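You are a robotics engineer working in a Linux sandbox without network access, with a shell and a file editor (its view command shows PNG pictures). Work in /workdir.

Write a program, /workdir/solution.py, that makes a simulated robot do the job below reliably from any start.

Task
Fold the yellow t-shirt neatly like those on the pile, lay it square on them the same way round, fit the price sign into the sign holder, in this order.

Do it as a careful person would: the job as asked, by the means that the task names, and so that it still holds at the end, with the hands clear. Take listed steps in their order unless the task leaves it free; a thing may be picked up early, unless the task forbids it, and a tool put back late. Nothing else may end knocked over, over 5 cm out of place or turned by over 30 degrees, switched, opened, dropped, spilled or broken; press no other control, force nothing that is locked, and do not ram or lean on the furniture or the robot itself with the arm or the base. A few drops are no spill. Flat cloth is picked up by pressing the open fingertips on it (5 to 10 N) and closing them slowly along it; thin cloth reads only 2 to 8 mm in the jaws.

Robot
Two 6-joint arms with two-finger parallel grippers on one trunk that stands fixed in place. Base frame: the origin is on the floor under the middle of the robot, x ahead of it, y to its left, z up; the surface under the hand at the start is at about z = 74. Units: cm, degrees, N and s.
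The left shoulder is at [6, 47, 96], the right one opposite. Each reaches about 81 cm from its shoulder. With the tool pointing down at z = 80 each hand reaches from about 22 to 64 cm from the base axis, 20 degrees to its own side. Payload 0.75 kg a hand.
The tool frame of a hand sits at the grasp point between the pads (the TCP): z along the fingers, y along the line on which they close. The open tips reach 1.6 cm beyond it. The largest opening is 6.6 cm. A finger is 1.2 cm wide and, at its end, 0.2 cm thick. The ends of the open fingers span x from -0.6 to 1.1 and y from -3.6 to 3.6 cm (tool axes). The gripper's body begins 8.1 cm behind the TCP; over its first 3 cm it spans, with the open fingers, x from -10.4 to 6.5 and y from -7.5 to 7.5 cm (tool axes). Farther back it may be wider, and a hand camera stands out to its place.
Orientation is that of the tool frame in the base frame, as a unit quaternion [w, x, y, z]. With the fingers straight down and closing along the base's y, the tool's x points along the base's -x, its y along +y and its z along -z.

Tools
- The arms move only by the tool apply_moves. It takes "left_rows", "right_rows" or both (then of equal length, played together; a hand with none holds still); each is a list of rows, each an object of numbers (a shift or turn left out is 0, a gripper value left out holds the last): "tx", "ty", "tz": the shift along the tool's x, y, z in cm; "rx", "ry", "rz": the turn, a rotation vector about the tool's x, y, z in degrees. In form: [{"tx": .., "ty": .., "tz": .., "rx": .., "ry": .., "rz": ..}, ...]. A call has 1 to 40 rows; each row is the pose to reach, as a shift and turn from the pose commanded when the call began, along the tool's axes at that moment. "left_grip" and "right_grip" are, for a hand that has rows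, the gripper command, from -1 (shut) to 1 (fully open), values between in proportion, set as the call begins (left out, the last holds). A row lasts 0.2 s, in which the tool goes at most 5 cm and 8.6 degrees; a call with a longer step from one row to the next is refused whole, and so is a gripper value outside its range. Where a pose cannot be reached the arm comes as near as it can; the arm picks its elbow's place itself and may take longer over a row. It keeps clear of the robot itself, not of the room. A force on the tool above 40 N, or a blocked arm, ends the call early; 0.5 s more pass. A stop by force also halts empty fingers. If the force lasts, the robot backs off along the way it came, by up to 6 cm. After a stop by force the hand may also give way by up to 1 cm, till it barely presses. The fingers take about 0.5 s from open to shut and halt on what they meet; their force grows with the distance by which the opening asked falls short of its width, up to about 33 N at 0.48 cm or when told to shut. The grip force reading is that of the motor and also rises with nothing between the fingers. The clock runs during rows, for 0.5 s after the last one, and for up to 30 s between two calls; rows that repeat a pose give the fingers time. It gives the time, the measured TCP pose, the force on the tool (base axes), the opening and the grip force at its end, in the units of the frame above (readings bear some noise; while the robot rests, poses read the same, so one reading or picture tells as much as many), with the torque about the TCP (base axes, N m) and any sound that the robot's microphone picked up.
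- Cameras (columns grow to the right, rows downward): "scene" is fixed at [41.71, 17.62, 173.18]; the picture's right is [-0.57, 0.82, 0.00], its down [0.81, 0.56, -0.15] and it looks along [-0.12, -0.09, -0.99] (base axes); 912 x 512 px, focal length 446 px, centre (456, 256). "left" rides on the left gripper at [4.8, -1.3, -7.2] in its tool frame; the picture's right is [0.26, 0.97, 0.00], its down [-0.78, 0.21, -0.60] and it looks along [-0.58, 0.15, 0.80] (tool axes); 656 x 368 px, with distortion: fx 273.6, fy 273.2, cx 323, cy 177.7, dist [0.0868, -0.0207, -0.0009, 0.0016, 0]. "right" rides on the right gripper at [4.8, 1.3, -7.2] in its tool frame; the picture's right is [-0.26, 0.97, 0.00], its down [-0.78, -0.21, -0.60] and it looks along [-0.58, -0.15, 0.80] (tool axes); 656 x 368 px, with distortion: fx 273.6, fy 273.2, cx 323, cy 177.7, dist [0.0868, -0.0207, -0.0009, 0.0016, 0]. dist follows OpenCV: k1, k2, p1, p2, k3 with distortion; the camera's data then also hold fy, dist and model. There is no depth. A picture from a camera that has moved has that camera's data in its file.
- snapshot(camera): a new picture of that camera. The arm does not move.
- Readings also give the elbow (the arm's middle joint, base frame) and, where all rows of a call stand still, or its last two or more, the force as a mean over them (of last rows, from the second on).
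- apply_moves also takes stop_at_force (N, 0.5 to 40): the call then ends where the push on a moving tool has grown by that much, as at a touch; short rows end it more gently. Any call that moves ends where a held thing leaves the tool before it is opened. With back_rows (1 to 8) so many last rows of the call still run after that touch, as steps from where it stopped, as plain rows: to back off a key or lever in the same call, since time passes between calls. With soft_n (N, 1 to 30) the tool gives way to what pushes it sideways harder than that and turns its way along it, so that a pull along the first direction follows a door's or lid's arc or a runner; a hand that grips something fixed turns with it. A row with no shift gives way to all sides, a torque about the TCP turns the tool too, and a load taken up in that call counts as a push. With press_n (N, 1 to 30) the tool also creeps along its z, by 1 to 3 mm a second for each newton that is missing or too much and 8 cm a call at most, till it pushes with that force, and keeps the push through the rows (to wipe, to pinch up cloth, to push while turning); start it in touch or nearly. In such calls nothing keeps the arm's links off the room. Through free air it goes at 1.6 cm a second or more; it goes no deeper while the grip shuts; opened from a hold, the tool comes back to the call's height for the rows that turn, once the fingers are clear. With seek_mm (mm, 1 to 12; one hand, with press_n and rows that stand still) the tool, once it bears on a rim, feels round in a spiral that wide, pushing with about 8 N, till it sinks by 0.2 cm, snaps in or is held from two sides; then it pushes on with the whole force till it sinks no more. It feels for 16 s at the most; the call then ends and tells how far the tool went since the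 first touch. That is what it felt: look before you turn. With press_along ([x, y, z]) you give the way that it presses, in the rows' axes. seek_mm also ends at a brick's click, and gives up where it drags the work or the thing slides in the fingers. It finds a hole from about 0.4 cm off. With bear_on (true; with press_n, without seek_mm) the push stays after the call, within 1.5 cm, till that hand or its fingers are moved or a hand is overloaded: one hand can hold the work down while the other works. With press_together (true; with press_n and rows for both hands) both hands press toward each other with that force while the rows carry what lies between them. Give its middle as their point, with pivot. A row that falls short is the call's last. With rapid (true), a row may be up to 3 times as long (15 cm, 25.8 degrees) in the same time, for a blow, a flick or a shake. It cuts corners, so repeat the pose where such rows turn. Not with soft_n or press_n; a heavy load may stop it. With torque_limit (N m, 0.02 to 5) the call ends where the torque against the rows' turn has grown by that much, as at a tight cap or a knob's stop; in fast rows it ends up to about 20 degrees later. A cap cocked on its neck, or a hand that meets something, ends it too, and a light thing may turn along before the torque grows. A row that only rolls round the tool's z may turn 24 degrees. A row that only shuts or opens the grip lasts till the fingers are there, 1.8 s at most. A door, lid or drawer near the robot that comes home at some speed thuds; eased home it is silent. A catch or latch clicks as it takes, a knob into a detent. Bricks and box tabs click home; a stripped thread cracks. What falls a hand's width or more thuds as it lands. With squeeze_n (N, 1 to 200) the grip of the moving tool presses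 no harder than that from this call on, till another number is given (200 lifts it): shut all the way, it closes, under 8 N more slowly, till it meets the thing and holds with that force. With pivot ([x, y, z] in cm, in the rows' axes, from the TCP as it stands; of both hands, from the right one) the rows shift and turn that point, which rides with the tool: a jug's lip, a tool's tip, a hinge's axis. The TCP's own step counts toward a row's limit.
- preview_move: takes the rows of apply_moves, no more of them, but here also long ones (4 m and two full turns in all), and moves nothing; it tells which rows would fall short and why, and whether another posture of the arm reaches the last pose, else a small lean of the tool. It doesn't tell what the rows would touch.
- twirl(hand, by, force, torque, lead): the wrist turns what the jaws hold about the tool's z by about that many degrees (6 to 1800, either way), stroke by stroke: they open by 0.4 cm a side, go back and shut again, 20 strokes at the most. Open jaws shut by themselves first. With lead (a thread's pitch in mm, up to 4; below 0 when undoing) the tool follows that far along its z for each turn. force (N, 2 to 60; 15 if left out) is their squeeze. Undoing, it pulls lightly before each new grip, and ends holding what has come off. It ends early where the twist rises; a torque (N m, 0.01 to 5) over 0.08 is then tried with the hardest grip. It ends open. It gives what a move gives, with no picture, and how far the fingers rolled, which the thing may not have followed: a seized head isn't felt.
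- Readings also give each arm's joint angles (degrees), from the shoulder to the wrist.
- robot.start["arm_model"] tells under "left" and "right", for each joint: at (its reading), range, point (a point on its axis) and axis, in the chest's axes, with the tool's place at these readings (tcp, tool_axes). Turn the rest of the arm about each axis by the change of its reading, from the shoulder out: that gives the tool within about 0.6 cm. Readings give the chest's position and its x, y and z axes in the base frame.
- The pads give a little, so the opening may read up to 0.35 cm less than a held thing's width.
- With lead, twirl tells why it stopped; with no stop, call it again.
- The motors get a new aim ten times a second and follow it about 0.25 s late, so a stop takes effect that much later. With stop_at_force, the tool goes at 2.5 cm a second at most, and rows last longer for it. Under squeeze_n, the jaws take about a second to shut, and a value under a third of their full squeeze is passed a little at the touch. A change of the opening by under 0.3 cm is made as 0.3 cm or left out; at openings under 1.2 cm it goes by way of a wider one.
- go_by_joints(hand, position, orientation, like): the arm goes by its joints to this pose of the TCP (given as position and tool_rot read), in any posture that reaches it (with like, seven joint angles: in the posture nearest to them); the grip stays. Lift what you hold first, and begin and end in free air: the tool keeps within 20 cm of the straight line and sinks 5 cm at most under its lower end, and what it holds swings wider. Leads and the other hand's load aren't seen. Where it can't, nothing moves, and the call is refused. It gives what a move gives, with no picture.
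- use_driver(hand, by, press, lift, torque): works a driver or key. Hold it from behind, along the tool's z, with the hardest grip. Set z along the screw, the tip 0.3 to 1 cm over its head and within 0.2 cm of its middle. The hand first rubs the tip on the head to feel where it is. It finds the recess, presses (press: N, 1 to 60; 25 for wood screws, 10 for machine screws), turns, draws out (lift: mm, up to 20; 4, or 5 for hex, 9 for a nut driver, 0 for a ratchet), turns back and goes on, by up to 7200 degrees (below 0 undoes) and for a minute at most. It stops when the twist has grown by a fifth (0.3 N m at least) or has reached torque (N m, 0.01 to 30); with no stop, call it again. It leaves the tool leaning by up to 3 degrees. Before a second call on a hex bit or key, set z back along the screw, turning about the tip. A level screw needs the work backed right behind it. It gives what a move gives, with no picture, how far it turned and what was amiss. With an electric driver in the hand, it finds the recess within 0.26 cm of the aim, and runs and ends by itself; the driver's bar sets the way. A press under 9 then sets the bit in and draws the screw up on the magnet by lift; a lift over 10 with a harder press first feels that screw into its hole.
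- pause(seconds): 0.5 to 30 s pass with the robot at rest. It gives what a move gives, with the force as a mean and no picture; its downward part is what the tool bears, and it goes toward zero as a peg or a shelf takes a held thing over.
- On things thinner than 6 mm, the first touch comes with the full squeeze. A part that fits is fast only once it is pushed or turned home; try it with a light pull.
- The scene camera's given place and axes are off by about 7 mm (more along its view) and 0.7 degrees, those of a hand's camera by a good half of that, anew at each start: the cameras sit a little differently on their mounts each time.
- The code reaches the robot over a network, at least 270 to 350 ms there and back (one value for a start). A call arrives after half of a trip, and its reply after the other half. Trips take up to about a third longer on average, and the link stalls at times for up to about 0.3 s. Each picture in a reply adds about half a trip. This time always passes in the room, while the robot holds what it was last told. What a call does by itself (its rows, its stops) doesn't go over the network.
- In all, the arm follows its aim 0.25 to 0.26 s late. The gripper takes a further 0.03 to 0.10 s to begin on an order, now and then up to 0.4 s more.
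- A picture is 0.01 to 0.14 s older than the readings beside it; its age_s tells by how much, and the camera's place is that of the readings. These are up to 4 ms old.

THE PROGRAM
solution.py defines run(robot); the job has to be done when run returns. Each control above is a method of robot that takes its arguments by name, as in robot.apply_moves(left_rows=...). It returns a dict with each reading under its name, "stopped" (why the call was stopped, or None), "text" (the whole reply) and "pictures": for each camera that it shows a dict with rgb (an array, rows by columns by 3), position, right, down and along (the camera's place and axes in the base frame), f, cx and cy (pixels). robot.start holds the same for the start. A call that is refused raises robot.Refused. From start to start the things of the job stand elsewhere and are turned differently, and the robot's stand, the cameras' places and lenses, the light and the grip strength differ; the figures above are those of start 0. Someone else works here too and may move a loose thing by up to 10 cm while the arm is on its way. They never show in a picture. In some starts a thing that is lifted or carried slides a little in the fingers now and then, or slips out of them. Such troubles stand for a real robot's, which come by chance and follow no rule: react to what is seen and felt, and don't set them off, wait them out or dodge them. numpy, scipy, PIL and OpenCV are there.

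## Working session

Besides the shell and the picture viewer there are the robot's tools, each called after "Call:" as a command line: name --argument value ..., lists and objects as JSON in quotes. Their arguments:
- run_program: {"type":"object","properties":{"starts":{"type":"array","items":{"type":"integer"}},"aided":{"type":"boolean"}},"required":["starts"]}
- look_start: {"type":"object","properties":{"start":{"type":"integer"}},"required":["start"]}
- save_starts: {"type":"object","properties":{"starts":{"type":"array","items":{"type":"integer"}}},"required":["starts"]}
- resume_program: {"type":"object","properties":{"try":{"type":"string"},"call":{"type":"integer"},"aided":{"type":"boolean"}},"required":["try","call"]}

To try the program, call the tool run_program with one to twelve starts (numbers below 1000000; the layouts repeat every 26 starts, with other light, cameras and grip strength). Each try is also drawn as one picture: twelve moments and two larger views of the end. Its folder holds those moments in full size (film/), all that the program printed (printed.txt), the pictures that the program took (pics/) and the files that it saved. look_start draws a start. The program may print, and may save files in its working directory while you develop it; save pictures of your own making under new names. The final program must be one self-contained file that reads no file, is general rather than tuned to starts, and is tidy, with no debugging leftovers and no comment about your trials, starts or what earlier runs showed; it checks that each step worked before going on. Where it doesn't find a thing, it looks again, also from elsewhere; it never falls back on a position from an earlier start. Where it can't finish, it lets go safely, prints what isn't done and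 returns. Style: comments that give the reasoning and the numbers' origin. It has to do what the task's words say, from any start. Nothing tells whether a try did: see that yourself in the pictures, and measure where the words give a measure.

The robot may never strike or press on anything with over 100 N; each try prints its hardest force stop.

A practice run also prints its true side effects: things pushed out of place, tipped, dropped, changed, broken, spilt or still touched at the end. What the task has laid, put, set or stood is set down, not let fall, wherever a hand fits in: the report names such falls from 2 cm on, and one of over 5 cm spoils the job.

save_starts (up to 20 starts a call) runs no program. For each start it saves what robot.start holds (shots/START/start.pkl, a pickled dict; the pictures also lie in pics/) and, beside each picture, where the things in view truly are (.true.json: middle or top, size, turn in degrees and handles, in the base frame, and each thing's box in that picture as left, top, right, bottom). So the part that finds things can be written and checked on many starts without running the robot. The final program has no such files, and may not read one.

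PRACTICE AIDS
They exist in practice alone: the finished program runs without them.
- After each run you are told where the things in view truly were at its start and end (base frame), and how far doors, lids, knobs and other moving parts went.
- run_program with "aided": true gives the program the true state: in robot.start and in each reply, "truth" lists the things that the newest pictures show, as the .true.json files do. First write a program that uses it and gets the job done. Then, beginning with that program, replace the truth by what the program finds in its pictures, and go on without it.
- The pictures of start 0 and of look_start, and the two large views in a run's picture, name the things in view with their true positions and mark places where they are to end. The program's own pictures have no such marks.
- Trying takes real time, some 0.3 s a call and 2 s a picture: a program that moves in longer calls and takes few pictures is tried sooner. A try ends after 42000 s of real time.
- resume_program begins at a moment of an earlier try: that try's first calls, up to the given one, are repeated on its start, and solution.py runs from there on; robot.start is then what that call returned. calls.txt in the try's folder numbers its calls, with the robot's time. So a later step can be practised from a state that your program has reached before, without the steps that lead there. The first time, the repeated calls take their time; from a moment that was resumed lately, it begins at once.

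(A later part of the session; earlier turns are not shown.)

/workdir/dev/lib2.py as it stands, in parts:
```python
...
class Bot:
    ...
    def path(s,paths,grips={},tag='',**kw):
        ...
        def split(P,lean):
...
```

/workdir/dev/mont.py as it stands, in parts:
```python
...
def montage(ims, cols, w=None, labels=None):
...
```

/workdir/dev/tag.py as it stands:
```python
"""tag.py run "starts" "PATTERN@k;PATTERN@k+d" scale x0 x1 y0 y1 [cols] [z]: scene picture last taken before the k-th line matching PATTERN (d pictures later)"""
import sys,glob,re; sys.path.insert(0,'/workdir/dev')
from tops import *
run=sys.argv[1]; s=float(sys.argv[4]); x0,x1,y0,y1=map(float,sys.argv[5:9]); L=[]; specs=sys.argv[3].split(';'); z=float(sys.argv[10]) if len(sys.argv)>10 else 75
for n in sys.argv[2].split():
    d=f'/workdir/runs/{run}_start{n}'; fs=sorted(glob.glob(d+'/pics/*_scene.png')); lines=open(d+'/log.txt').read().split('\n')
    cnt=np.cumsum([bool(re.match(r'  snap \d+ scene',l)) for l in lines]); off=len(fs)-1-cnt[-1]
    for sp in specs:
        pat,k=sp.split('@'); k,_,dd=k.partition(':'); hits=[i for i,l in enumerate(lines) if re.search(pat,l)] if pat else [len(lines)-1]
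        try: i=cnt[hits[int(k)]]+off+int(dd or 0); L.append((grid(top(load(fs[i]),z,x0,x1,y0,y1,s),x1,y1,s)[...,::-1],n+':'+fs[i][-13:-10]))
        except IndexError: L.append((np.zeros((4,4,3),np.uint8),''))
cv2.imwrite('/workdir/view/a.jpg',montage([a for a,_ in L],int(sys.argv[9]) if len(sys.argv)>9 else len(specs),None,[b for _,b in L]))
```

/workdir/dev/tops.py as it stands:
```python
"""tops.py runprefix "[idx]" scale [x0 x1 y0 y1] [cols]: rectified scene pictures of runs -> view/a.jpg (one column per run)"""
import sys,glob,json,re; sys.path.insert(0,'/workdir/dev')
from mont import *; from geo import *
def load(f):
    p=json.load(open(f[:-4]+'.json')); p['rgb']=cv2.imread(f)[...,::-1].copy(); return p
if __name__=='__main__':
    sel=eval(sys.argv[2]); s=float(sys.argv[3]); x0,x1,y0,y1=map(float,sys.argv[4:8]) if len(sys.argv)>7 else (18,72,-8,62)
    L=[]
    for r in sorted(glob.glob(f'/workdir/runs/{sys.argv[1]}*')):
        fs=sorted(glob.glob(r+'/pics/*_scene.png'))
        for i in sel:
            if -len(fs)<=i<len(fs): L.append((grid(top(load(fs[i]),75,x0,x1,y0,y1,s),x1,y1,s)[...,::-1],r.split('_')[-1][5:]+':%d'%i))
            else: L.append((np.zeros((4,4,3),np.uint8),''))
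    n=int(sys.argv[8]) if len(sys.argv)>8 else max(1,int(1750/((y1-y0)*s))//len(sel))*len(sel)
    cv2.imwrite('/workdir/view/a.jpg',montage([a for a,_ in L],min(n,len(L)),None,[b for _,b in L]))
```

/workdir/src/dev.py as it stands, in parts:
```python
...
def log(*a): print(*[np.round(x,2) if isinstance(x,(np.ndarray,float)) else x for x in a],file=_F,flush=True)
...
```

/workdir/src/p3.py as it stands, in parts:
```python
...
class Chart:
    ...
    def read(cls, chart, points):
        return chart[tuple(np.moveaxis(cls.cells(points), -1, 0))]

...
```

View /workdir/view/a.jpg

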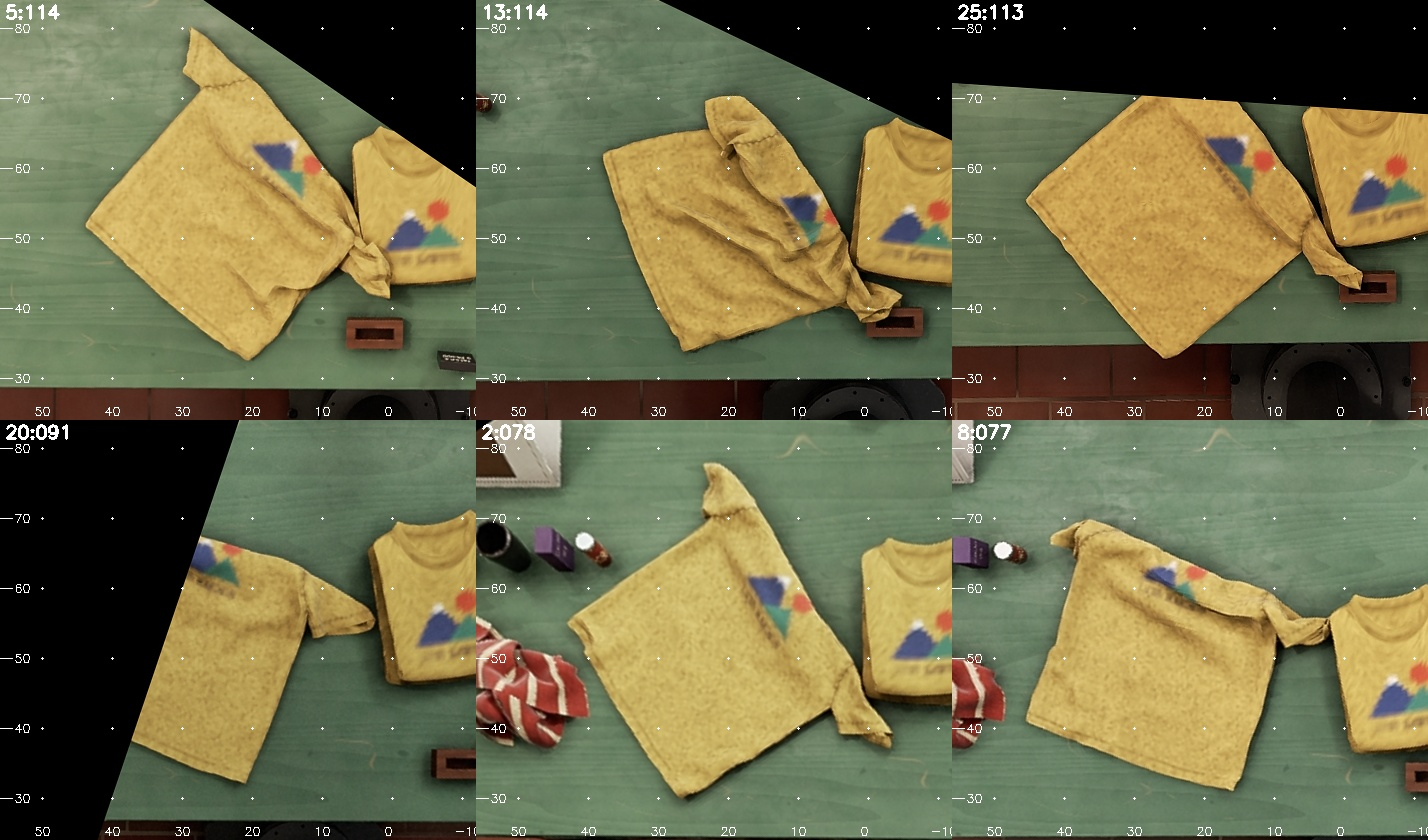

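```bash
cd /workdir && for r in 030 031; do for d in runs/${r}_start*; do echo "$(basename $d) $(grep -E '^TIPS' $d/log.txt | cut -c6- | tr '\n' '|') $(grep -E '^FLAT \(' $d/log.txt | head -1| cut -c5-130) $(grep TROUBLE $d/log.txt|cut -c8-50)"; done; done
```

```text
030_start1 1.3 0.7|1.6 1.0|1.6 0.8|  (54.3 18.9 h-55.0) (47.6 39.8 h-62.0) 1.0 0.7272956 1.0 [ 2.589e+01 -1.000e-02  2.715e+01  1.710e+00] 
030_start12 0.1 1.7|0.9 0.9|0.9 0.9|  (52.6 21.9 h-50.0) (40.5 41.4 h-54.9) 0.68 0.8540891 1.0 [26.18  0.94 27.47  2.65]  the pile is not to be seen
030_start14 0.4 1.0|0.6 1.1|0.6 1.1|  (55.6 16.9 h-50.0) (45.1 37.5 h-55.8) 1.0 0.69541466 0.95 [25.76  1.71 27.05  3.39] 
030_start15 0.2 1.0|0.7 0.3|0.7 0.5|  (55.3 18.9 h-55.0) (46.6 40.0 h-59.2) 1.0 0.6677246 1.0 [26.15  1.67 27.43  3.34] 
030_start16 0.4 1.3|0.4 0.9|0.4 0.9|  (52.9 22.3 h-35.0) (34.7 37.3 h-34.4) 0.73 0.75381404 1.0 [26.64  1.39 27.87  3.03] 
030_start19 0.8 0.8|1.1 1.3|1.1 1.3|  (53.0 15.9 h-60.0) (44.4 38.0 h-64.0) 1.0 0.7185367 1.0 [26.04  1.38 27.29  3.13]  the arms do not get through with the shirt
030_start2 0.4 0.4|0.7 0.8|0.7 0.8|  (55.6 16.9 h-50.0) (44.5 36.7 h-53.4) 1.0 0.69010556 1.0 [26.19  1.66 27.32  3.41] 
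030_start24 0.5 0.6|0.6 1.5|0.6 1.5|  (52.9 23.3 h-35.0) (34.4 38.1 h-36.7) 0.93 0.7737867 1.0 [26.05  0.79 27.22  2.48]  the shirt slipped from the fingers
030_start3 1.1 2.0|0.7 0.8|0.7 0.8|  (53.0 15.9 h-60.0) (45.9 37.4 h-68.2) 1.0 0.67282873 1.0 [26.29  1.34 27.63  2.99]  the pile is not to be seen
030_start4 0.9 0.7|1.1 1.0|1.2 1.0|1.5 1.1|  (55.9 21.3 h-35.0) (36.5 34.6 h-35.4) 1.0 0.75011873 1.0 [25.92  1.3  27.15  3.  ] 
030_start7 1.5 0.4|0.5 0.6|0.5 0.6|  (54.8 10.8 h-45.0) (49.2 28.2 h-40.0) 0.95 0.79570425 0.75 None  the arms do not get through with the shirt
030_start9 1.9 1.2|1.0 0.9|1.0 0.9|  (55.6 17.9 h-50.0) (43.2 38.4 h-54.3) 1.0 0.65488166 0.95 [26.63  1.55 27.49  3.09] 
031_start1 1.3 0.7|1.6 0.8|1.7 1.1|  (54.6 18.9 h-50.0) (45.9 36.7 h-54.9) 1.0 0.73836946 1.0 [25.54 -0.06 26.5   1.6 ] 
031_start11 1.4 2.1|0.7 0.1|0.7 0.1|  (54.6 18.9 h-50.0) (43.9 38.8 h-54.4) 0.72 0.7058634 1.0 [26.15  1.28 27.41  2.98] 
031_start12 0.1 1.7|0.9 0.7|0.9 0.7|  (53.9 19.6 h-40.0) (39.3 35.8 h-43.1) 0.8 0.836774 0.95 [26.13  1.3  27.1   2.89] 
031_start14 0.5 0.9|0.6 1.0|0.5 1.0|0.5 1.0|  (55.8 18.8 h-45.0) (39.6 35.0 h-43.2) 1.0 0.65661407 0.95 [24.27  1.26 25.34  2.83] 
031_start16 0.4 1.1|0.3 0.9|0.3 0.9|  (52.9 22.3 h-35.0) (35.4 37.0 h-36.8) 0.76 0.7291272 1.0 [26.28  1.37 27.56  3.1 ] 
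031_start19 0.8 0.9|0.9 1.3|0.9 1.3|  (52.0 16.9 h-60.0) (44.4 38.0 h-65.8) 1.0 0.70568246 1.0 [25.93  1.7  27.17  3.48]  the fingers get no hold of the cloth
031_start2 0.4 0.4|0.7 0.7|1.5 0.8|  (52.3 15.9 h-55.0) (42.8 35.8 h-59.4) 1.0 0.7044909 1.0 [26.25  2.13 27.4   3.69]  the fingers get no hold of the cloth
031_start24 0.5 0.8|0.5 2.0|0.5 2.0|  (51.9 23.0 h-30.0) (33.3 36.4 h-34.0) 1.0 0.7764693 1.0 [26.27  1.14 27.57  2.79] 
031_start3 1.1 2.0|0.7 1.3|0.7 0.7|  (53.3 15.9 h-55.0) (45.0 35.6 h-62.9) 0.99 0.68744236 0.95 [26.03  1.13 27.32  2.8 ] 
031_start6 5.3 0.8|0.2 1.3|0.2 1.3|  (53.9 20.6 h-40.0) (43.4 36.3 h-36.5) 0.72 0.82567954 0.6 [22.1   1.54 23.06  2.64] 
031_start7 1.8 0.4|0.6 0.6|0.6 0.6|  (53.3 15.9 h-55.0) (43.7 37.1 h-57.9) 1.0 0.6415947 1.0 [2.610e+01 2.000e-02 2.737e+01 1.800e+00] 
031_start9 1.9 1.2|0.8 0.8|0.8 0.8|  (55.9 18.6 h-40.0) (40.9 34.4 h-42.5) 1.0 0.6901973 0.95 [26.19  1.62 27.07  3.02]  the fingers get no hold of the cloth
```

```bash
cd /workdir && python3 dev/tag.py 032 "13 5 2" "^HEAP@-1;^FLAT PLAN@0;^FLAT \(@0:-1" 6 20 84 -16 56 3 76
```

```text
(no output)
```

View /workdir/view/a.jpg

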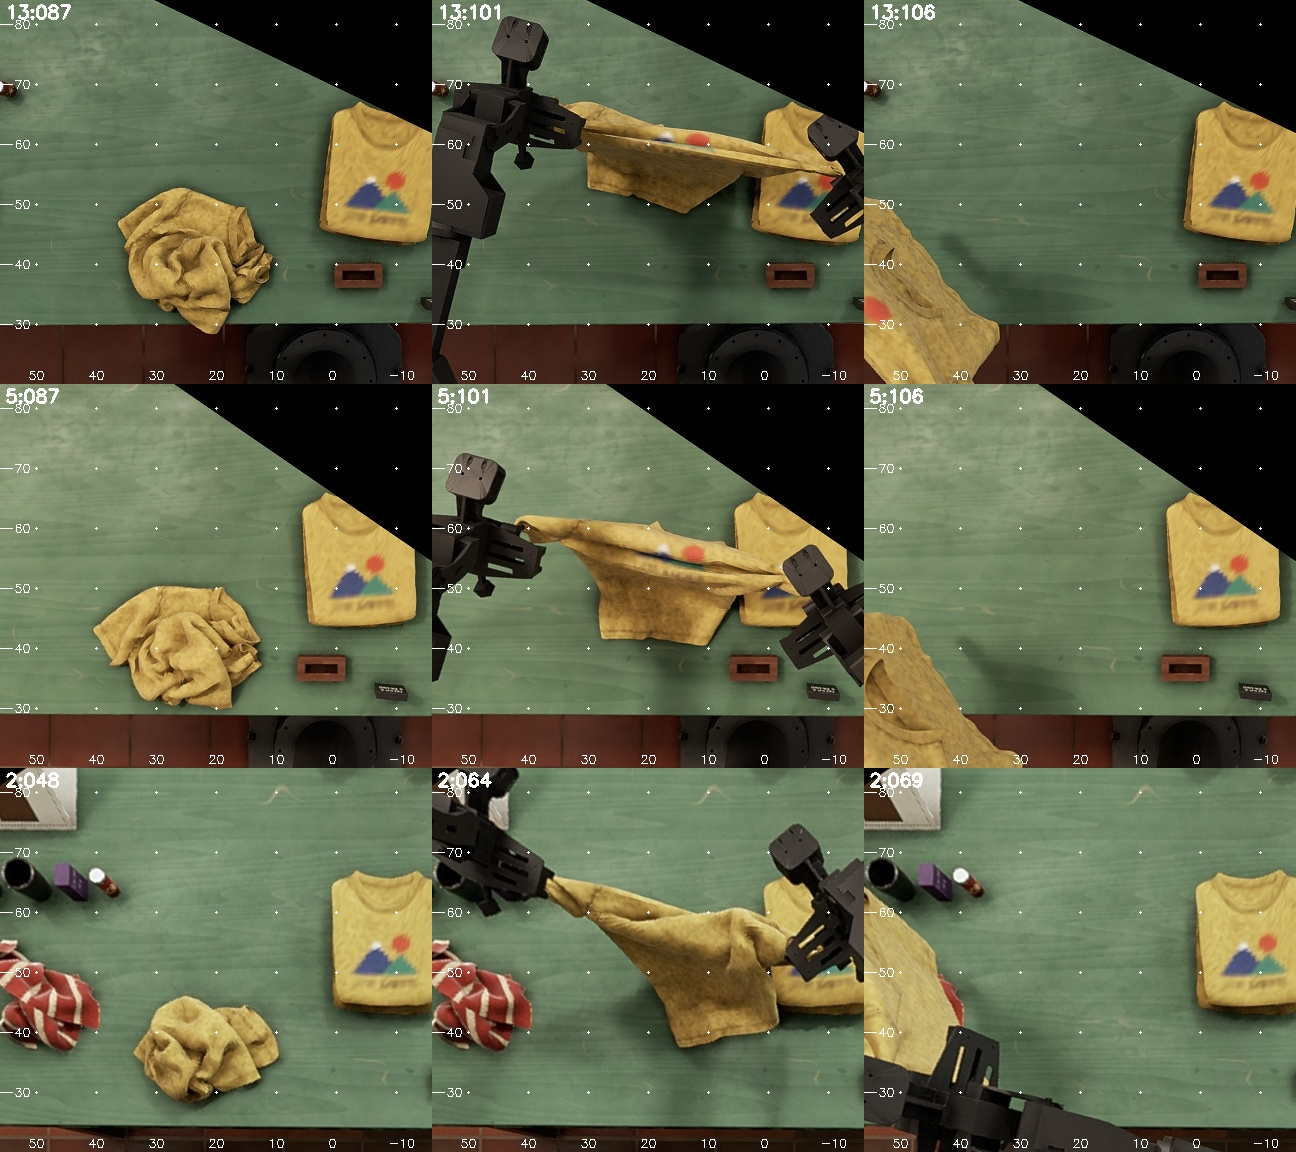

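```bash
cd /workdir && python3 - <<'E'
import glob,re,numpy as np
for d in sorted(glob.glob('runs/03[012]_start*')):
    L=open(d+'/log.txt').read().split('\n')
    k=[i for i,l in enumerate(L) if l.startswith('FLAT PLAN')]
    if not k: continue
    out=[]
    for l in L[k[0]-2:k[0]+10]:
        m=re.findall(r'([lr]) \[([^]]*)\] e\[([^]]*)\] F\[([^]]*)\] o(\S+) g(\S+)',l)
        if len(m)==2 and float(m[0][4])<1.5:
            A=[[np.array(x.split(),float) for x in q[1:4]] for q in m]; u=A[0][0]-A[1][0]; s=np.linalg.norm(u); u/=s
            out.append('%.1f/%.1f/%2.0f'%(s,(A[0][1]-A[1][1])@u,(A[1][2]-A[0][2])@u)); o=(m[0][4],m[1][4])
    print(d[5:],*out[:5],*o)
E
```

```text
030_start1 42.9/-0.2/-0 45.4/0.3/-4 45.3/0.1/-2 45.0/-0.3/-6 44.6/-0.3/ 1 0.29 0.31
030_start12 42.8/-0.3/-1 44.5/-0.1/-6 44.9/0.2/-4 44.8/-0.0/-5 44.8/-0.2/ 6 0.38 0.38
030_start14 42.8/-0.3/ 0 44.6/0.7/-4 44.6/1.0/-3 44.5/0.9/-7 43.6/-0.1/ 1 0.22 0.3
030_start15 42.5/-0.1/ 0 44.6/0.1/ 1 45.4/0.5/ 1 45.2/0.3/-3 43.5/-0.2/ 0 0.43 0.23
030_start16 43.1/-0.1/ 1 44.5/-0.4/-2 45.0/0.1/-1 45.1/0.3/-1 45.3/0.2/-1 0.3 0.28
030_start19 42.2/-0.2/ 0 43.8/-0.1/-2 43.7/0.2/ 3 43.5/0.1/-1 44.2/0.0/ 0 0.35 0.35
030_start2 42.8/0.2/ 3 44.1/-0.2/-6 44.8/0.5/-11 44.7/0.4/-8 44.6/0.3/-1 0.34 0.22
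030_start24 42.3/-0.2/ 0 43.8/-0.3/ 1 44.4/0.1/-8 44.3/0.2/-8 44.2/0.0/-1 0.42 0.26
030_start3 42.6/-0.1/ 1 45.0/0.5/-2 44.9/0.4/-2 44.5/0.0/-3 44.8/0.1/ 1 0.35 0.23
030_start4 42.3/-0.2/ 9 43.5/-0.7/-1 44.2/-0.1/-2 44.4/0.1/-9 44.5/0.2/-6 0.39 0.29
030_start7 41.8/-0.7/ 2 43.5/-1.0/10 43.6/-1.0/ 2 43.7/-0.9/ 1 42.5/-1.3/ 9 0.29 0.25
030_start9 43.2/0.1/-1 44.5/0.3/-5 44.7/0.3/-7 44.2/-0.1/-7 44.1/-0.3/ 1 0.3 0.25
031_start1 43.1/-0.1/ 3 45.7/0.6/-6 45.4/0.2/-6 44.9/-0.5/ 3 44.6/-0.3/ 3 0.38 0.38
031_start11 43.3/-0.1/ 7 45.6/0.9/-3 45.2/0.5/-7 44.8/-0.0/-1 44.2/-0.2/ 4 0.37 0.31
031_start12 43.0/-0.1/ 1 44.3/-0.3/-4 44.9/0.5/-3 45.0/0.4/-8 44.7/-0.3/ 8 0.42 0.27
031_start14 43.1/0.1/ 3 44.4/0.5/-4 44.1/0.3/ 3 44.1/0.3/-8 43.9/-0.1/ 1 0.28 0.46
031_start16 43.4/0.2/ 1 45.2/0.1/-1 44.8/-0.1/-11 44.8/-0.1/-8 45.4/0.4/-2 0.23 0.3
031_start19 42.1/-0.1/ 1 43.9/0.1/ 1 44.2/0.6/ 3 44.0/0.5/-9 44.3/0.1/ 0 0.38 0.32
031_start2 42.5/-0.0/ 2 44.4/0.0/ 1 44.9/0.6/-7 44.9/0.6/-7 44.3/-0.1/ 5 0.37 0.4
031_start24 42.5/-0.0/ 1 43.5/-0.6/ 2 44.3/0.1/-2 44.0/-0.0/-8 44.3/0.1/-4 0.42 0.17
031_start3 42.8/0.1/ 1 44.7/0.1/-6 44.7/0.3/ 1 44.2/-0.2/-1 44.7/0.0/ 2 0.38 0.26
031_start6 41.9/-1.0/ 4 44.2/-0.5/ 2 44.8/0.2/ 0 44.9/0.2/-2 44.3/-0.7/ 5 0.48 0.22
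031_start7 41.7/-0.6/ 1 44.1/-0.2/-3 44.5/0.0/-0 44.1/-0.4/-0 43.8/0.1/ 1 0.22 0.25
031_start9 43.1/-0.1/ 5 44.8/0.4/-4 44.9/0.4/-7 44.7/0.3/-5 44.6/0.0/-6 0.4 0.3
032_start0 42.5/-0.2/-0 44.2/-0.4/-2 44.8/0.3/-10 44.7/0.2/-3 44.9/0.1/ 4 0.33 0.26
032_start13 41.5/-1.2/ 7 43.9/-0.7/ 2 43.5/-1.0/ 4 43.2/-1.3/ 6 43.6/-1.2/13 0.33 0.4
032_start17 42.3/-0.5/ 6 44.8/0.3/-4 44.8/0.3/-1 44.9/0.3/-10 44.1/0.1/ 1 0.3 0.24
032_start18 42.5/-0.3/ 4 45.2/0.6/-6 45.2/0.4/-7 45.0/0.1/-1 44.6/0.1/ 4 0.34 0.37
032_start2 42.7/0.1/ 0 43.9/-0.4/-0 44.4/0.1/ 0 44.6/0.3/-4 44.4/0.0/ 1 0.37 0.22
032_start20 42.5/-0.4/ 3 44.5/0.3/-3 43.6/-0.4/ 7 44.0/-0.1/ 5 44.4/-0.3/-3 0.32 0.12
032_start22 42.4/-0.2/ 0 44.5/0.2/-4 45.1/0.6/-6 44.6/0.1/ 1 44.0/-0.2/ 0 0.42 0.25
032_start23 42.7/-0.0/ 2 44.5/-0.1/-5 45.2/0.6/-2 44.7/-0.1/-4 44.9/0.2/ 1 0.28 0.32
032_start25 43.5/-0.1/ 5 45.2/0.3/-3 45.2/0.5/-3 44.6/-0.1/-7 45.3/-0.1/ 1 0.47 0.43
032_start5 43.1/-0.2/ 1 44.3/-0.2/-0 44.5/0.1/-7 44.1/-0.1/ 5 44.4/-0.2/ 3 0.35 0.45
032_start8 42.3/-0.3/ 1 44.5/-0.0/-5 44.6/-0.0/-4 44.7/-0.0/ 3 44.0/-0.2/-2 0.34 0.26
032_start9 42.9/-0.4/ 8 44.8/0.3/-3 45.1/0.6/-11 44.9/0.3/-3 44.7/0.2/-4 0.4 0.25
```

```bash
cd /workdir && for s in 0 2 5 8 9 13 17 18 20 22 23 25; do echo "$s $(grep -E '^FOOT' runs/032_start$s/log.txt | tr '\n' ' ') $(grep -E 'snap [0-9]+ right' runs/032_start$s/log.txt | tail -1 | cut -c1-70) $(grep SURVEY runs/032_start$s/log.txt | cut -c7-30)"; done; python3 - <<'E'
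import glob,cv2,sys,numpy as np
sys.path.insert(0,'dev'); from tops import montage
L=[];N=[]
for s in (2,5,8,9,13,17,18,22):
    f=sorted(glob.glob(f'runs/032_start{s}/pics/*_right.png'))[-1]; L.append(cv2.imread(f)[20:300,150:480]); N.append(str(s))
cv2.imwrite('view/a.jpg',montage(L,4,None,N))
E
```

```text
0 FOOT [33.39  1.21 75.87] FOOT [33.47  1.17 75.78] FOOT [33.19  1.43 76.27] FOOT [33.37  1.22 75.86]    snap 297 right ([30.7, -7.0, 76.5], -69.0, 0) ([53.0, 4.0], -5.0) ([  (33.7 0.8 h89.3) ((32.5
2 FOOT [ 33.2  -19.03  74.95]    snap 204 right ([33.4, -19.1, 77.1], -90.0, 0) ([56.3, -17.1], 14.0)  (33.5 -19.2 h88.5) ((37
5 FOOT [38.09 -0.66 74.81]    snap 201 right ([38.0, 0.8, 77.1], -90.0, 16) ([57.3, -4.9], 2.0) ([  (39.0 1.0 h90.9) ((45.7
8 FOOT [ 33.32 -13.87  74.67]    snap 195 right ([33.4, -14.2, 77.1], -90.0, 0) ([50.5, -16.7], 8.0)   (33.7 -14.4 h89.4) ((31
9 FOOT [38.18 -4.42 74.69]    snap 191 right ([38.1, -4.1, 77.1], -90.0, 14) ([57.3, -7.3], 3.0) (  (38.8 -4.0 h88.4) ((35.
13 FOOT [38.15 -3.68 74.66]    snap 149 right ([38.4, -4.1, 77.1], -91.0, 0) ([55.8, -8.0], -8.0) (  (38.6 -4.0 h89.4) ((45.
17 FOOT [43.45 -4.69 74.58]    snap 231 right ([43.4, -4.1, 77.1], -90.0, 0) ([66.9, -4.6], -4.0) (  (44.5 -4.4 h90.4) ((48.
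18 FOOT [43.49  0.68 74.53]    snap 203 right ([43.4, 0.8, 77.1], -90.0, 0) ([56.8, -5.6], -4.0) ([  (43.7 0.7 h89.6) ((50.7
20 FOOT [33.54 -9.17 74.59]    snap 134 right ([33.6, -9.1, 77.1], -91.0, 0) ([56.8, -5.7], 9.0) ([  (33.6 -8.9 h89.5) ((40.
22 FOOT [38.5  -5.11 74.77]    snap 205 right ([38.0, -4.1, 77.1], -90.0, 16) ([61.0, -7.2], -11.0)  (39.2 -4.1 h89.8) ((35.
23 FOOT [ 43.59 -10.08  74.49]    snap 237 right ([43.4, -9.2, 77.1], -91.0, 0) ([59.3, -10.0], -3.0)   (44.0 -9.3 h90.0) ((47.
25 FOOT [43.45 -5.24 76.02] FOOT [43.61 -4.97 74.52]    snap 263 right ([43.5, -4.2, 77.1], -91.0, 0) ([60.8, -2.9], 12.0) (  (44.5 -3.5 h90.0) ((47.
```

View /workdir/view/a.jpg

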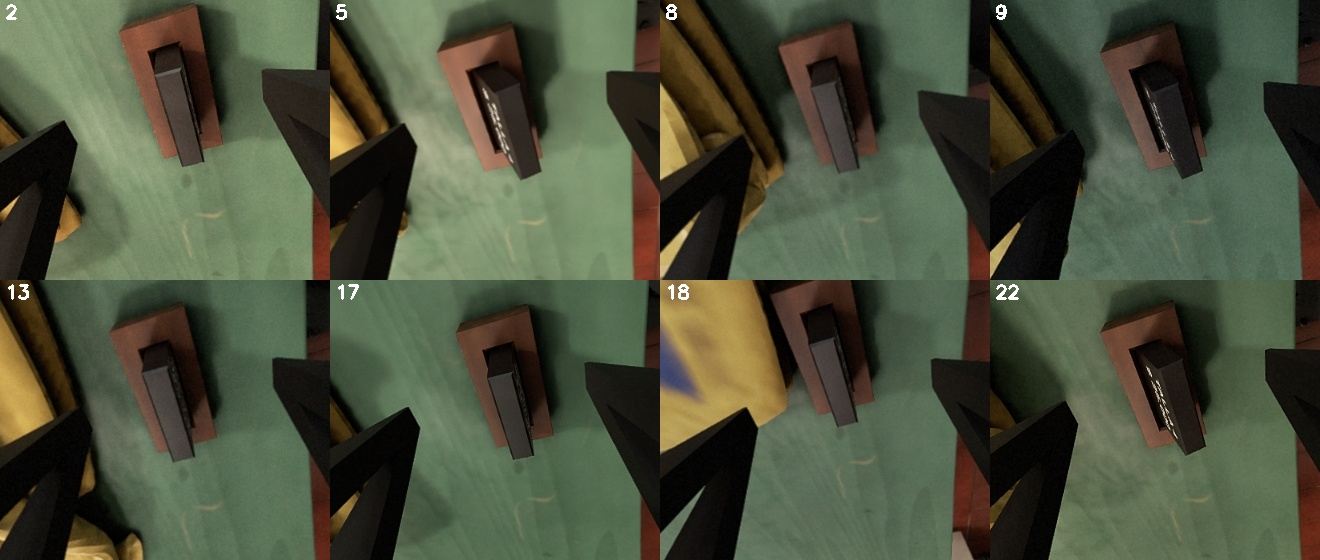

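```bash
cd /workdir && for s in 5 9 22 13 8; do echo "== $s"; grep -B5 -A4 -E '^FOOT' runs/032_start$s/log.txt | grep -E '^\[' | sed -E 's/ t=[0-9.]+ w=[0-9]+//' | cut -c1-130; done; python3 - <<'E'
import cv2,glob,numpy as np,sys
sys.path.insert(0,'dev'); from tops import montage
L=[]
for s in (25,22,9,17):
    f=sorted(glob.glob(f'runs/032_start{s}/film/*'))
print(f)
E
```

```text
== 5
[191 insert_sign] r [38.6 -0.6 79.5] e[-0.2 -0.  -2.7] F[ 1 -2  5] o1.08 g32.1 q[ 69   4  53 -41] 
[192 insert_sign] r [38.4 -1.3 78.9] e[ 1.1 -0.2 -0.5] F[9 4 7] o1.08 g32.1 q[ 74   3  49 -40] 
[193 insert_sign] r [38.2 -1.6 79. ] e[0.6 0.2 0. ] F[16 11  4] o1.08 g31.4 q[ 76   4  47 -42] 
[194 insert_sign] r [38.5 -1.1 79. ] e[ 0.2 -0.4  0. ] F[9 0 5] o1.12 g32.3 q[ 54   3  72 -40] 
[195 insert_sign] r [38.5 -1.1 79. ] e[ 0.  0. -0.] F[ 7 -2  9] o1.12 g32.1 q[ 54   2  72 -40] 
[196 release] r [36.7 -0.8 77.6] e[-1.8  0.3 -1.4] F[4 3 2] o5.04 g1.1 q[ 54   4  72 -39] 
[197 release] r [36.5 -0.9 83.8] e[-1.9  0.1 -4.3] F[ 1 -1 -2] o5.0 g0.0 q[ 46   4  86 -39] 
[198 close_view] r [36.4 -2.  84. ] e[-2.   0.5 -3.6] F[4 6 0] o6.61 g0.1 q[ 54   4  82 -40] 
[199 close_view] r [36.5 -2.  82.3] e[-2.   0.5 -2.2] F[ 2  4 -1] o6.61 g0.0 q[ 57   4  77 -40] 
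== 9
[181 insert_sign] r [39.  -4.6 80.2] e[-0.2 -0.2 -1.8] F[-2 -2  8] o1.07 g33.2 q[ 79   2  49 -35] 
[182 insert_sign] r [38.2 -5.2 79.2] e[ 0.8 -0.3 -1. ] F[8 2 3] o1.07 g33.4 q[ 83   1  47 -35] 
[183 insert_sign] r [38.2 -5.3 79. ] e[ 0.5  0.4 -0.2] F[12  6  6] o1.1 g33.0 q[ 85   1  43 -35] 
[184 insert_sign] r [38.4 -4.8 78.9] e[-0.1 -0.2 -0.1] F[11  4  2] o1.1 g32.8 q[ 67   2  65 -35] 
[185 insert_sign] r [38.5 -4.8 78.8] e[ 0.   0.  -0.2] F[9 2 8] o1.1 g32.9 q[ 67   2  65 -35] 
[186 release] r [37.5 -4.7 77.8] e[-1.   0.1 -0.9] F[ 1 -1  6] o5.05 g1.2 q[ 68   3  65 -34] 
[187 release] r [36.9 -5.1 83.8] e[-1.5 -0.3 -3.9] F[-1 -1 -2] o5.0 g0.1 q[ 64   3  77 -34] 
[188 close_view] r [36.9 -6.4 84.2] e[-1.5  0.1 -3.3] F[5 5 0] o6.6 g0.1 q[ 68   3  75 -35] 
[189 close_view] r [37.1 -6.3 83. ] e[-1.3  0.2 -1.5] F[1 2 2] o6.6 g0.0 q[ 71   3  70 -35] 
== 22
[195 insert_sign] r [38.5 -4.5 80.1] e[-0.1 -0.2 -1.9] F[-3 -3  7] o1.09 g31.6 q[ 81  -1  48 -37] 
[196 insert_sign] r [38.1 -5.1 79. ] e[ 1.  -0.3 -1.1] F[9 4 6] o1.09 g31.9 q[ 84  -2  44 -36] 
[197 insert_sign] r [38.  -5.2 79.1] e[0.5 0.4 0. ] F[12  8  6] o1.09 g31.9 q[ 86  -2  42 -36] 
[198 insert_sign] r [38.4 -5.  79. ] e[ 0.  -0.3 -0.1] F[10  1  5] o1.12 g31.7 q[ 68  -2  64 -37] 
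[199 insert_sign] r [38.5 -5.  79. ] e[ 0. -0. -0.] F[9 1 9] o1.12 g31.8 q[ 68  -2  64 -36] 
[200 release] r [37.1 -4.8 77.7] e[-1.4  0.1 -1.3] F[-1 -2  1] o5.01 g0.0 q[ 69   0  65 -36] 
[201 release] r [36.8 -5.4 83.9] e[-1.7 -0.4 -4.1] F[ 0  0 -2] o5.01 g0.1 q[ 64   0  76 -36] 
[202 close_view] r [37.  -6.8 84. ] e[-1.5 -0.1 -3.5] F[ 4  5 -1] o6.61 g0.1 q[ 70   0  74 -37] 
[203 close_view] r [37.1 -6.6 83. ] e[-1.3  0.1 -1.5] F[1 2 2] o6.61 g0.2 q[ 72   0  69 -37] 
== 13
[139 insert_sign] r [38.5 -3.4 80.6] e[-0.4 -0.1 -1.5] F[-2 -2 10] o1.09 g32.5 q[ 78   1  50 -34] 
[140 insert_sign] r [37.9 -4.  79.3] e[ 0.8 -0.4 -1.3] F[5 1 2] o1.09 g32.7 q[ 81   0  46 -34] 
[141 insert_sign] r [37.8 -4.  79.3] e[ 0.5  0.4 -0. ] F[12  6  5] o1.09 g33.2 q[ 83   0  44 -34] 
[142 insert_sign] r [38.1 -3.7 79. ] e[-0.2 -0.3 -0.3] F[7 2 5] o1.09 g32.4 q[ 65   1  66 -34] 
[143 insert_sign] r [38.1 -3.6 78.9] e[ 0.   0.  -0.1] F[ 7  1 10] o1.09 g32.8 q[ 65   1  66 -34] 
[144 release] r [37.2 -3.5 77.8] e[-0.9  0.1 -1.1] F[2 1 7] o5.02 g0.0 q[ 65   2  66 -34] 
[145 release] r [36.5 -3.9 83.7] e[-1.6 -0.3 -4.2] F[-1  0 -2] o5.02 g0.1 q[ 62   2  77 -33] 
[146 close_view] r [36.6 -5.3 84. ] e[-1.5  0.1 -3.5] F[ 4  5 -2] o6.6 g0.0 q[ 66   2  75 -34] 
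[147 close_view] r [36.9 -5.1 83.1] e[-1.2  0.3 -1.4] F[1 1 2] o6.6 g0.1 q[ 68   2  71 -34] 
== 8
[185 insert_sign] r [ 33.9 -13.5  80.6] e[-0.  -0.1 -1.3] F[-1 -2  8] o1.09 g30.9 q[109   6  35 -45] 
[186 insert_sign] r [ 32.9 -14.   80. ] e[ 0.5 -0.1 -0.7] F[6 1 3] o1.09 g30.7 q[112   6  33 -44] 
[187 insert_sign] r [ 33.  -14.3  79.7] e[ 0.1  0.5 -0.3] F[9 4 6] o1.09 g30.3 q[113   7  31 -46] 
[188 insert_sign] r [ 33.1 -13.6  79.2] e[-0.3 -0.1 -0.4] F[3 2 5] o1.09 g31.3 q[100   4  49 -43] 
[189 insert_sign] r [ 33.2 -13.6  78.9] e[ 0.   0.  -0.3] F[5 2 9] o1.09 g30.9 q[100   4  49 -42] 
[190 release] r [ 32.6 -13.9  78.1] e[-0.5 -0.3 -0.8] F[ 0 -1  0] o4.99 g0.1 q[101   4  49 -42] 
[191 release] r [ 32.2 -14.1  85.2] e[-0.8 -0.6 -2.7] F[-1 -1 -2] o4.99 g0.1 q[ 97   4  62 -42] 
[192 close_view] r [ 32.6 -15.6  85.3] e[-0.8 -0.2 -2.2] F[ 3  3 -2] o6.58 g0.1 q[100   4  61 -43] 
[193 close_view] r [ 32.9 -15.6  83.8] e[-0.6 -0.2 -0.7] F[-1  1  2] o6.58 g0.1 q[102   4  56 -44] 
['runs/032_start17/film/00_0s.png', 'runs/032_start17/film/01_29s.png', 'runs/032_start17/film/02_67s.png', 'runs/032_start17/film/03_100s.png', 'runs/032_start17/film/04_138s.png', 'runs/032_start17/film/05_186s.png', 'runs/032_start17/film/06_232s.png', 'runs/032_start17/film/07_272s.png', 'runs/032_start17/film/08_301s.png', 'runs/032_start17/film/09_337s.png', 'runs/032_start17/film/10_372s.png', 'runs/032_start17/film/11_427s.png']
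```

```bash
cd /workdir && python3 - <<'E'
import glob,json,cv2,numpy as np,sys,pickle
sys.path.insert(0,'dev'); from tops import montage
L=[];N=[]
for f in sorted(glob.glob('shots/*/pics/000_*.true.json')):
    for t in json.load(open(f))['things']:
        if t['name']=='price sign':
            l,tp,r,b=t['box']; 
            if (r-l)*(b-tp)>900:
                im=cv2.imread(f.replace('.true.json','.png')); cx,cy=(l+r)//2,(tp+b)//2; c=im[max(cy-32,0):cy+32,max(cx-32,0):cx+32]
                L.append(((r-l)*(b-tp),cv2.resize(c,None,fx=3.5,fy=3.5,interpolation=cv2.INTER_CUBIC),f.split('/')[1]+f[-15:-10]))
L.sort(key=lambda a:-a[0]); L=L[:12]
M=[a[1] for a in L]; N=[a[2] for a in L]
for d in sorted(glob.glob('runs/022_start*')):
    S=pickle.load(open(d+'/snaps.pkl','rb'))
    fs=sorted(glob.glob(d+'/pics/*_scene.png'))
    T=[(s['n'],t) for s in S if s['camera']=='scene' for t in s['truth'].get('price sign',[])]
    if T: print(d,T[-1][1])
    if T and T[-1][1]['tilt']>60 and T[-1][1]['centre'][2]<76:
        l,tp,r,b=T[-1][1]['box']; im=cv2.imread(fs[-1]); cx,cy=(l+r)//2,(tp+b)//2
        M.append(cv2.resize(im[max(cy-32,0):cy+32,max(cx-32,0):cx+32],None,fx=3.5,fy=3.5,interpolation=cv2.INTER_CUBIC)); N.append(d[-6:])
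cv2.imwrite('view/a.jpg',montage(M,6,None,N))
E
```

```text
Traceback (most recent call last):
  File "<stdin>", line 7, in <module>
KeyError: 'box'
```

View /workdir/view/a.jpg

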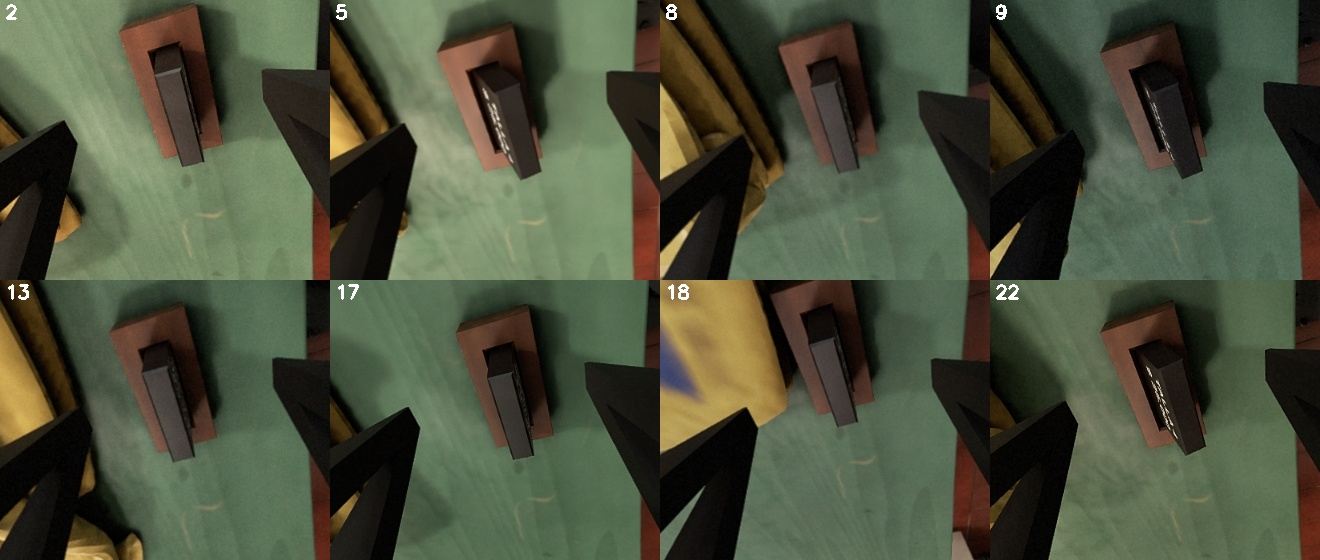

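```bash
cd /workdir && python3 - <<'E'
import glob,json,cv2,numpy as np,sys,pickle
sys.path.insert(0,'dev'); from tops import montage
L=[];N=[]
for f in sorted(glob.glob('shots/*/pics/000_*.true.json')):
    for t in json.load(open(f))['things']:
        if t['name']=='price sign' and 'box' in t:
            l,tp,r,b=t['box']; 
            if (r-l)*(b-tp)>700:
                im=cv2.imread(f.replace('.true.json','.png')); cx,cy=(l+r)//2,(tp+b)//2; c=im[max(cy-32,0):cy+32,max(cx-32,0):cx+32]
                L.append(((r-l)*(b-tp),cv2.resize(c,None,fx=3.5,fy=3.5,interpolation=cv2.INTER_CUBIC),f.split('/')[1]+f[-15:-10]))
L.sort(key=lambda a:-a[0]); L=L[:9]
M=[a[1] for a in L]; N=[a[2] for a in L]
for d in sorted(glob.glob('runs/022_start*')):
    S=pickle.load(open(d+'/snaps.pkl','rb'))
    fs=sorted(glob.glob(d+'/pics/*_scene.png'))
    T=[(s['n'],t) for s in S if s['camera']=='scene' for t in s['truth'].get('price sign',[])]
    if T: print(d,T[-1][1])
    if T and T[-1][1]['tilt']>60 and T[-1][1]['centre'][2]<76 and 'box' in T[-1][1]:
        l,tp,r,b=T[-1][1]['box']; im=cv2.imread(fs[-1]); cx,cy=(l+r)//2,(tp+b)//2
        M.append(cv2.resize(im[max(cy-32,0):cy+32,max(cx-32,0):cx+32],None,fx=3.5,fy=3.5,interpolation=cv2.INTER_CUBIC)); N.append(d[-6:])
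cv2.imwrite('view/a.jpg',montage(M,6,None,N))
E
```

```text
runs/022_start0 {'name': 'price sign', 'centre': [30.6, 13.4, 74.6], 'size': [5.0, 1.2, 5.0], 'yaw': -86.0, 'tilt': 90, 'foot_top_z': [74.0, 75.2]}
runs/022_start12 {'name': 'price sign', 'centre': [31.8, 3.5, 76.5], 'size': [5.0, 1.2, 5.0], 'yaw': -31.0, 'tilt': 0, 'foot_top_z': [74.0, 79.0]}
runs/022_start18 {'name': 'price sign', 'centre': [36.2, -9.1, 74.6], 'size': [5.0, 1.2, 5.0], 'yaw': -26.0, 'tilt': 90, 'foot_top_z': [74.0, 75.2]}
runs/022_start2 {'name': 'price sign', 'centre': [60.7, -20.8, 80.7], 'size': [5.0, 1.2, 5.0], 'yaw': 161.0, 'tilt': 0, 'foot_top_z': [78.2, 83.2]}
runs/022_start4 {'name': 'price sign', 'centre': [42.6, 21.0, 74.6], 'size': [5.0, 1.2, 5.0], 'yaw': -92.0, 'tilt': 90, 'foot_top_z': [74.0, 75.2]}
runs/022_start9 {'name': 'price sign', 'centre': [50.9, 7.3, 74.6], 'size': [5.0, 1.2, 5.0], 'yaw': -108.0, 'tilt': 90, 'foot_top_z': [74.0, 75.2]}
```

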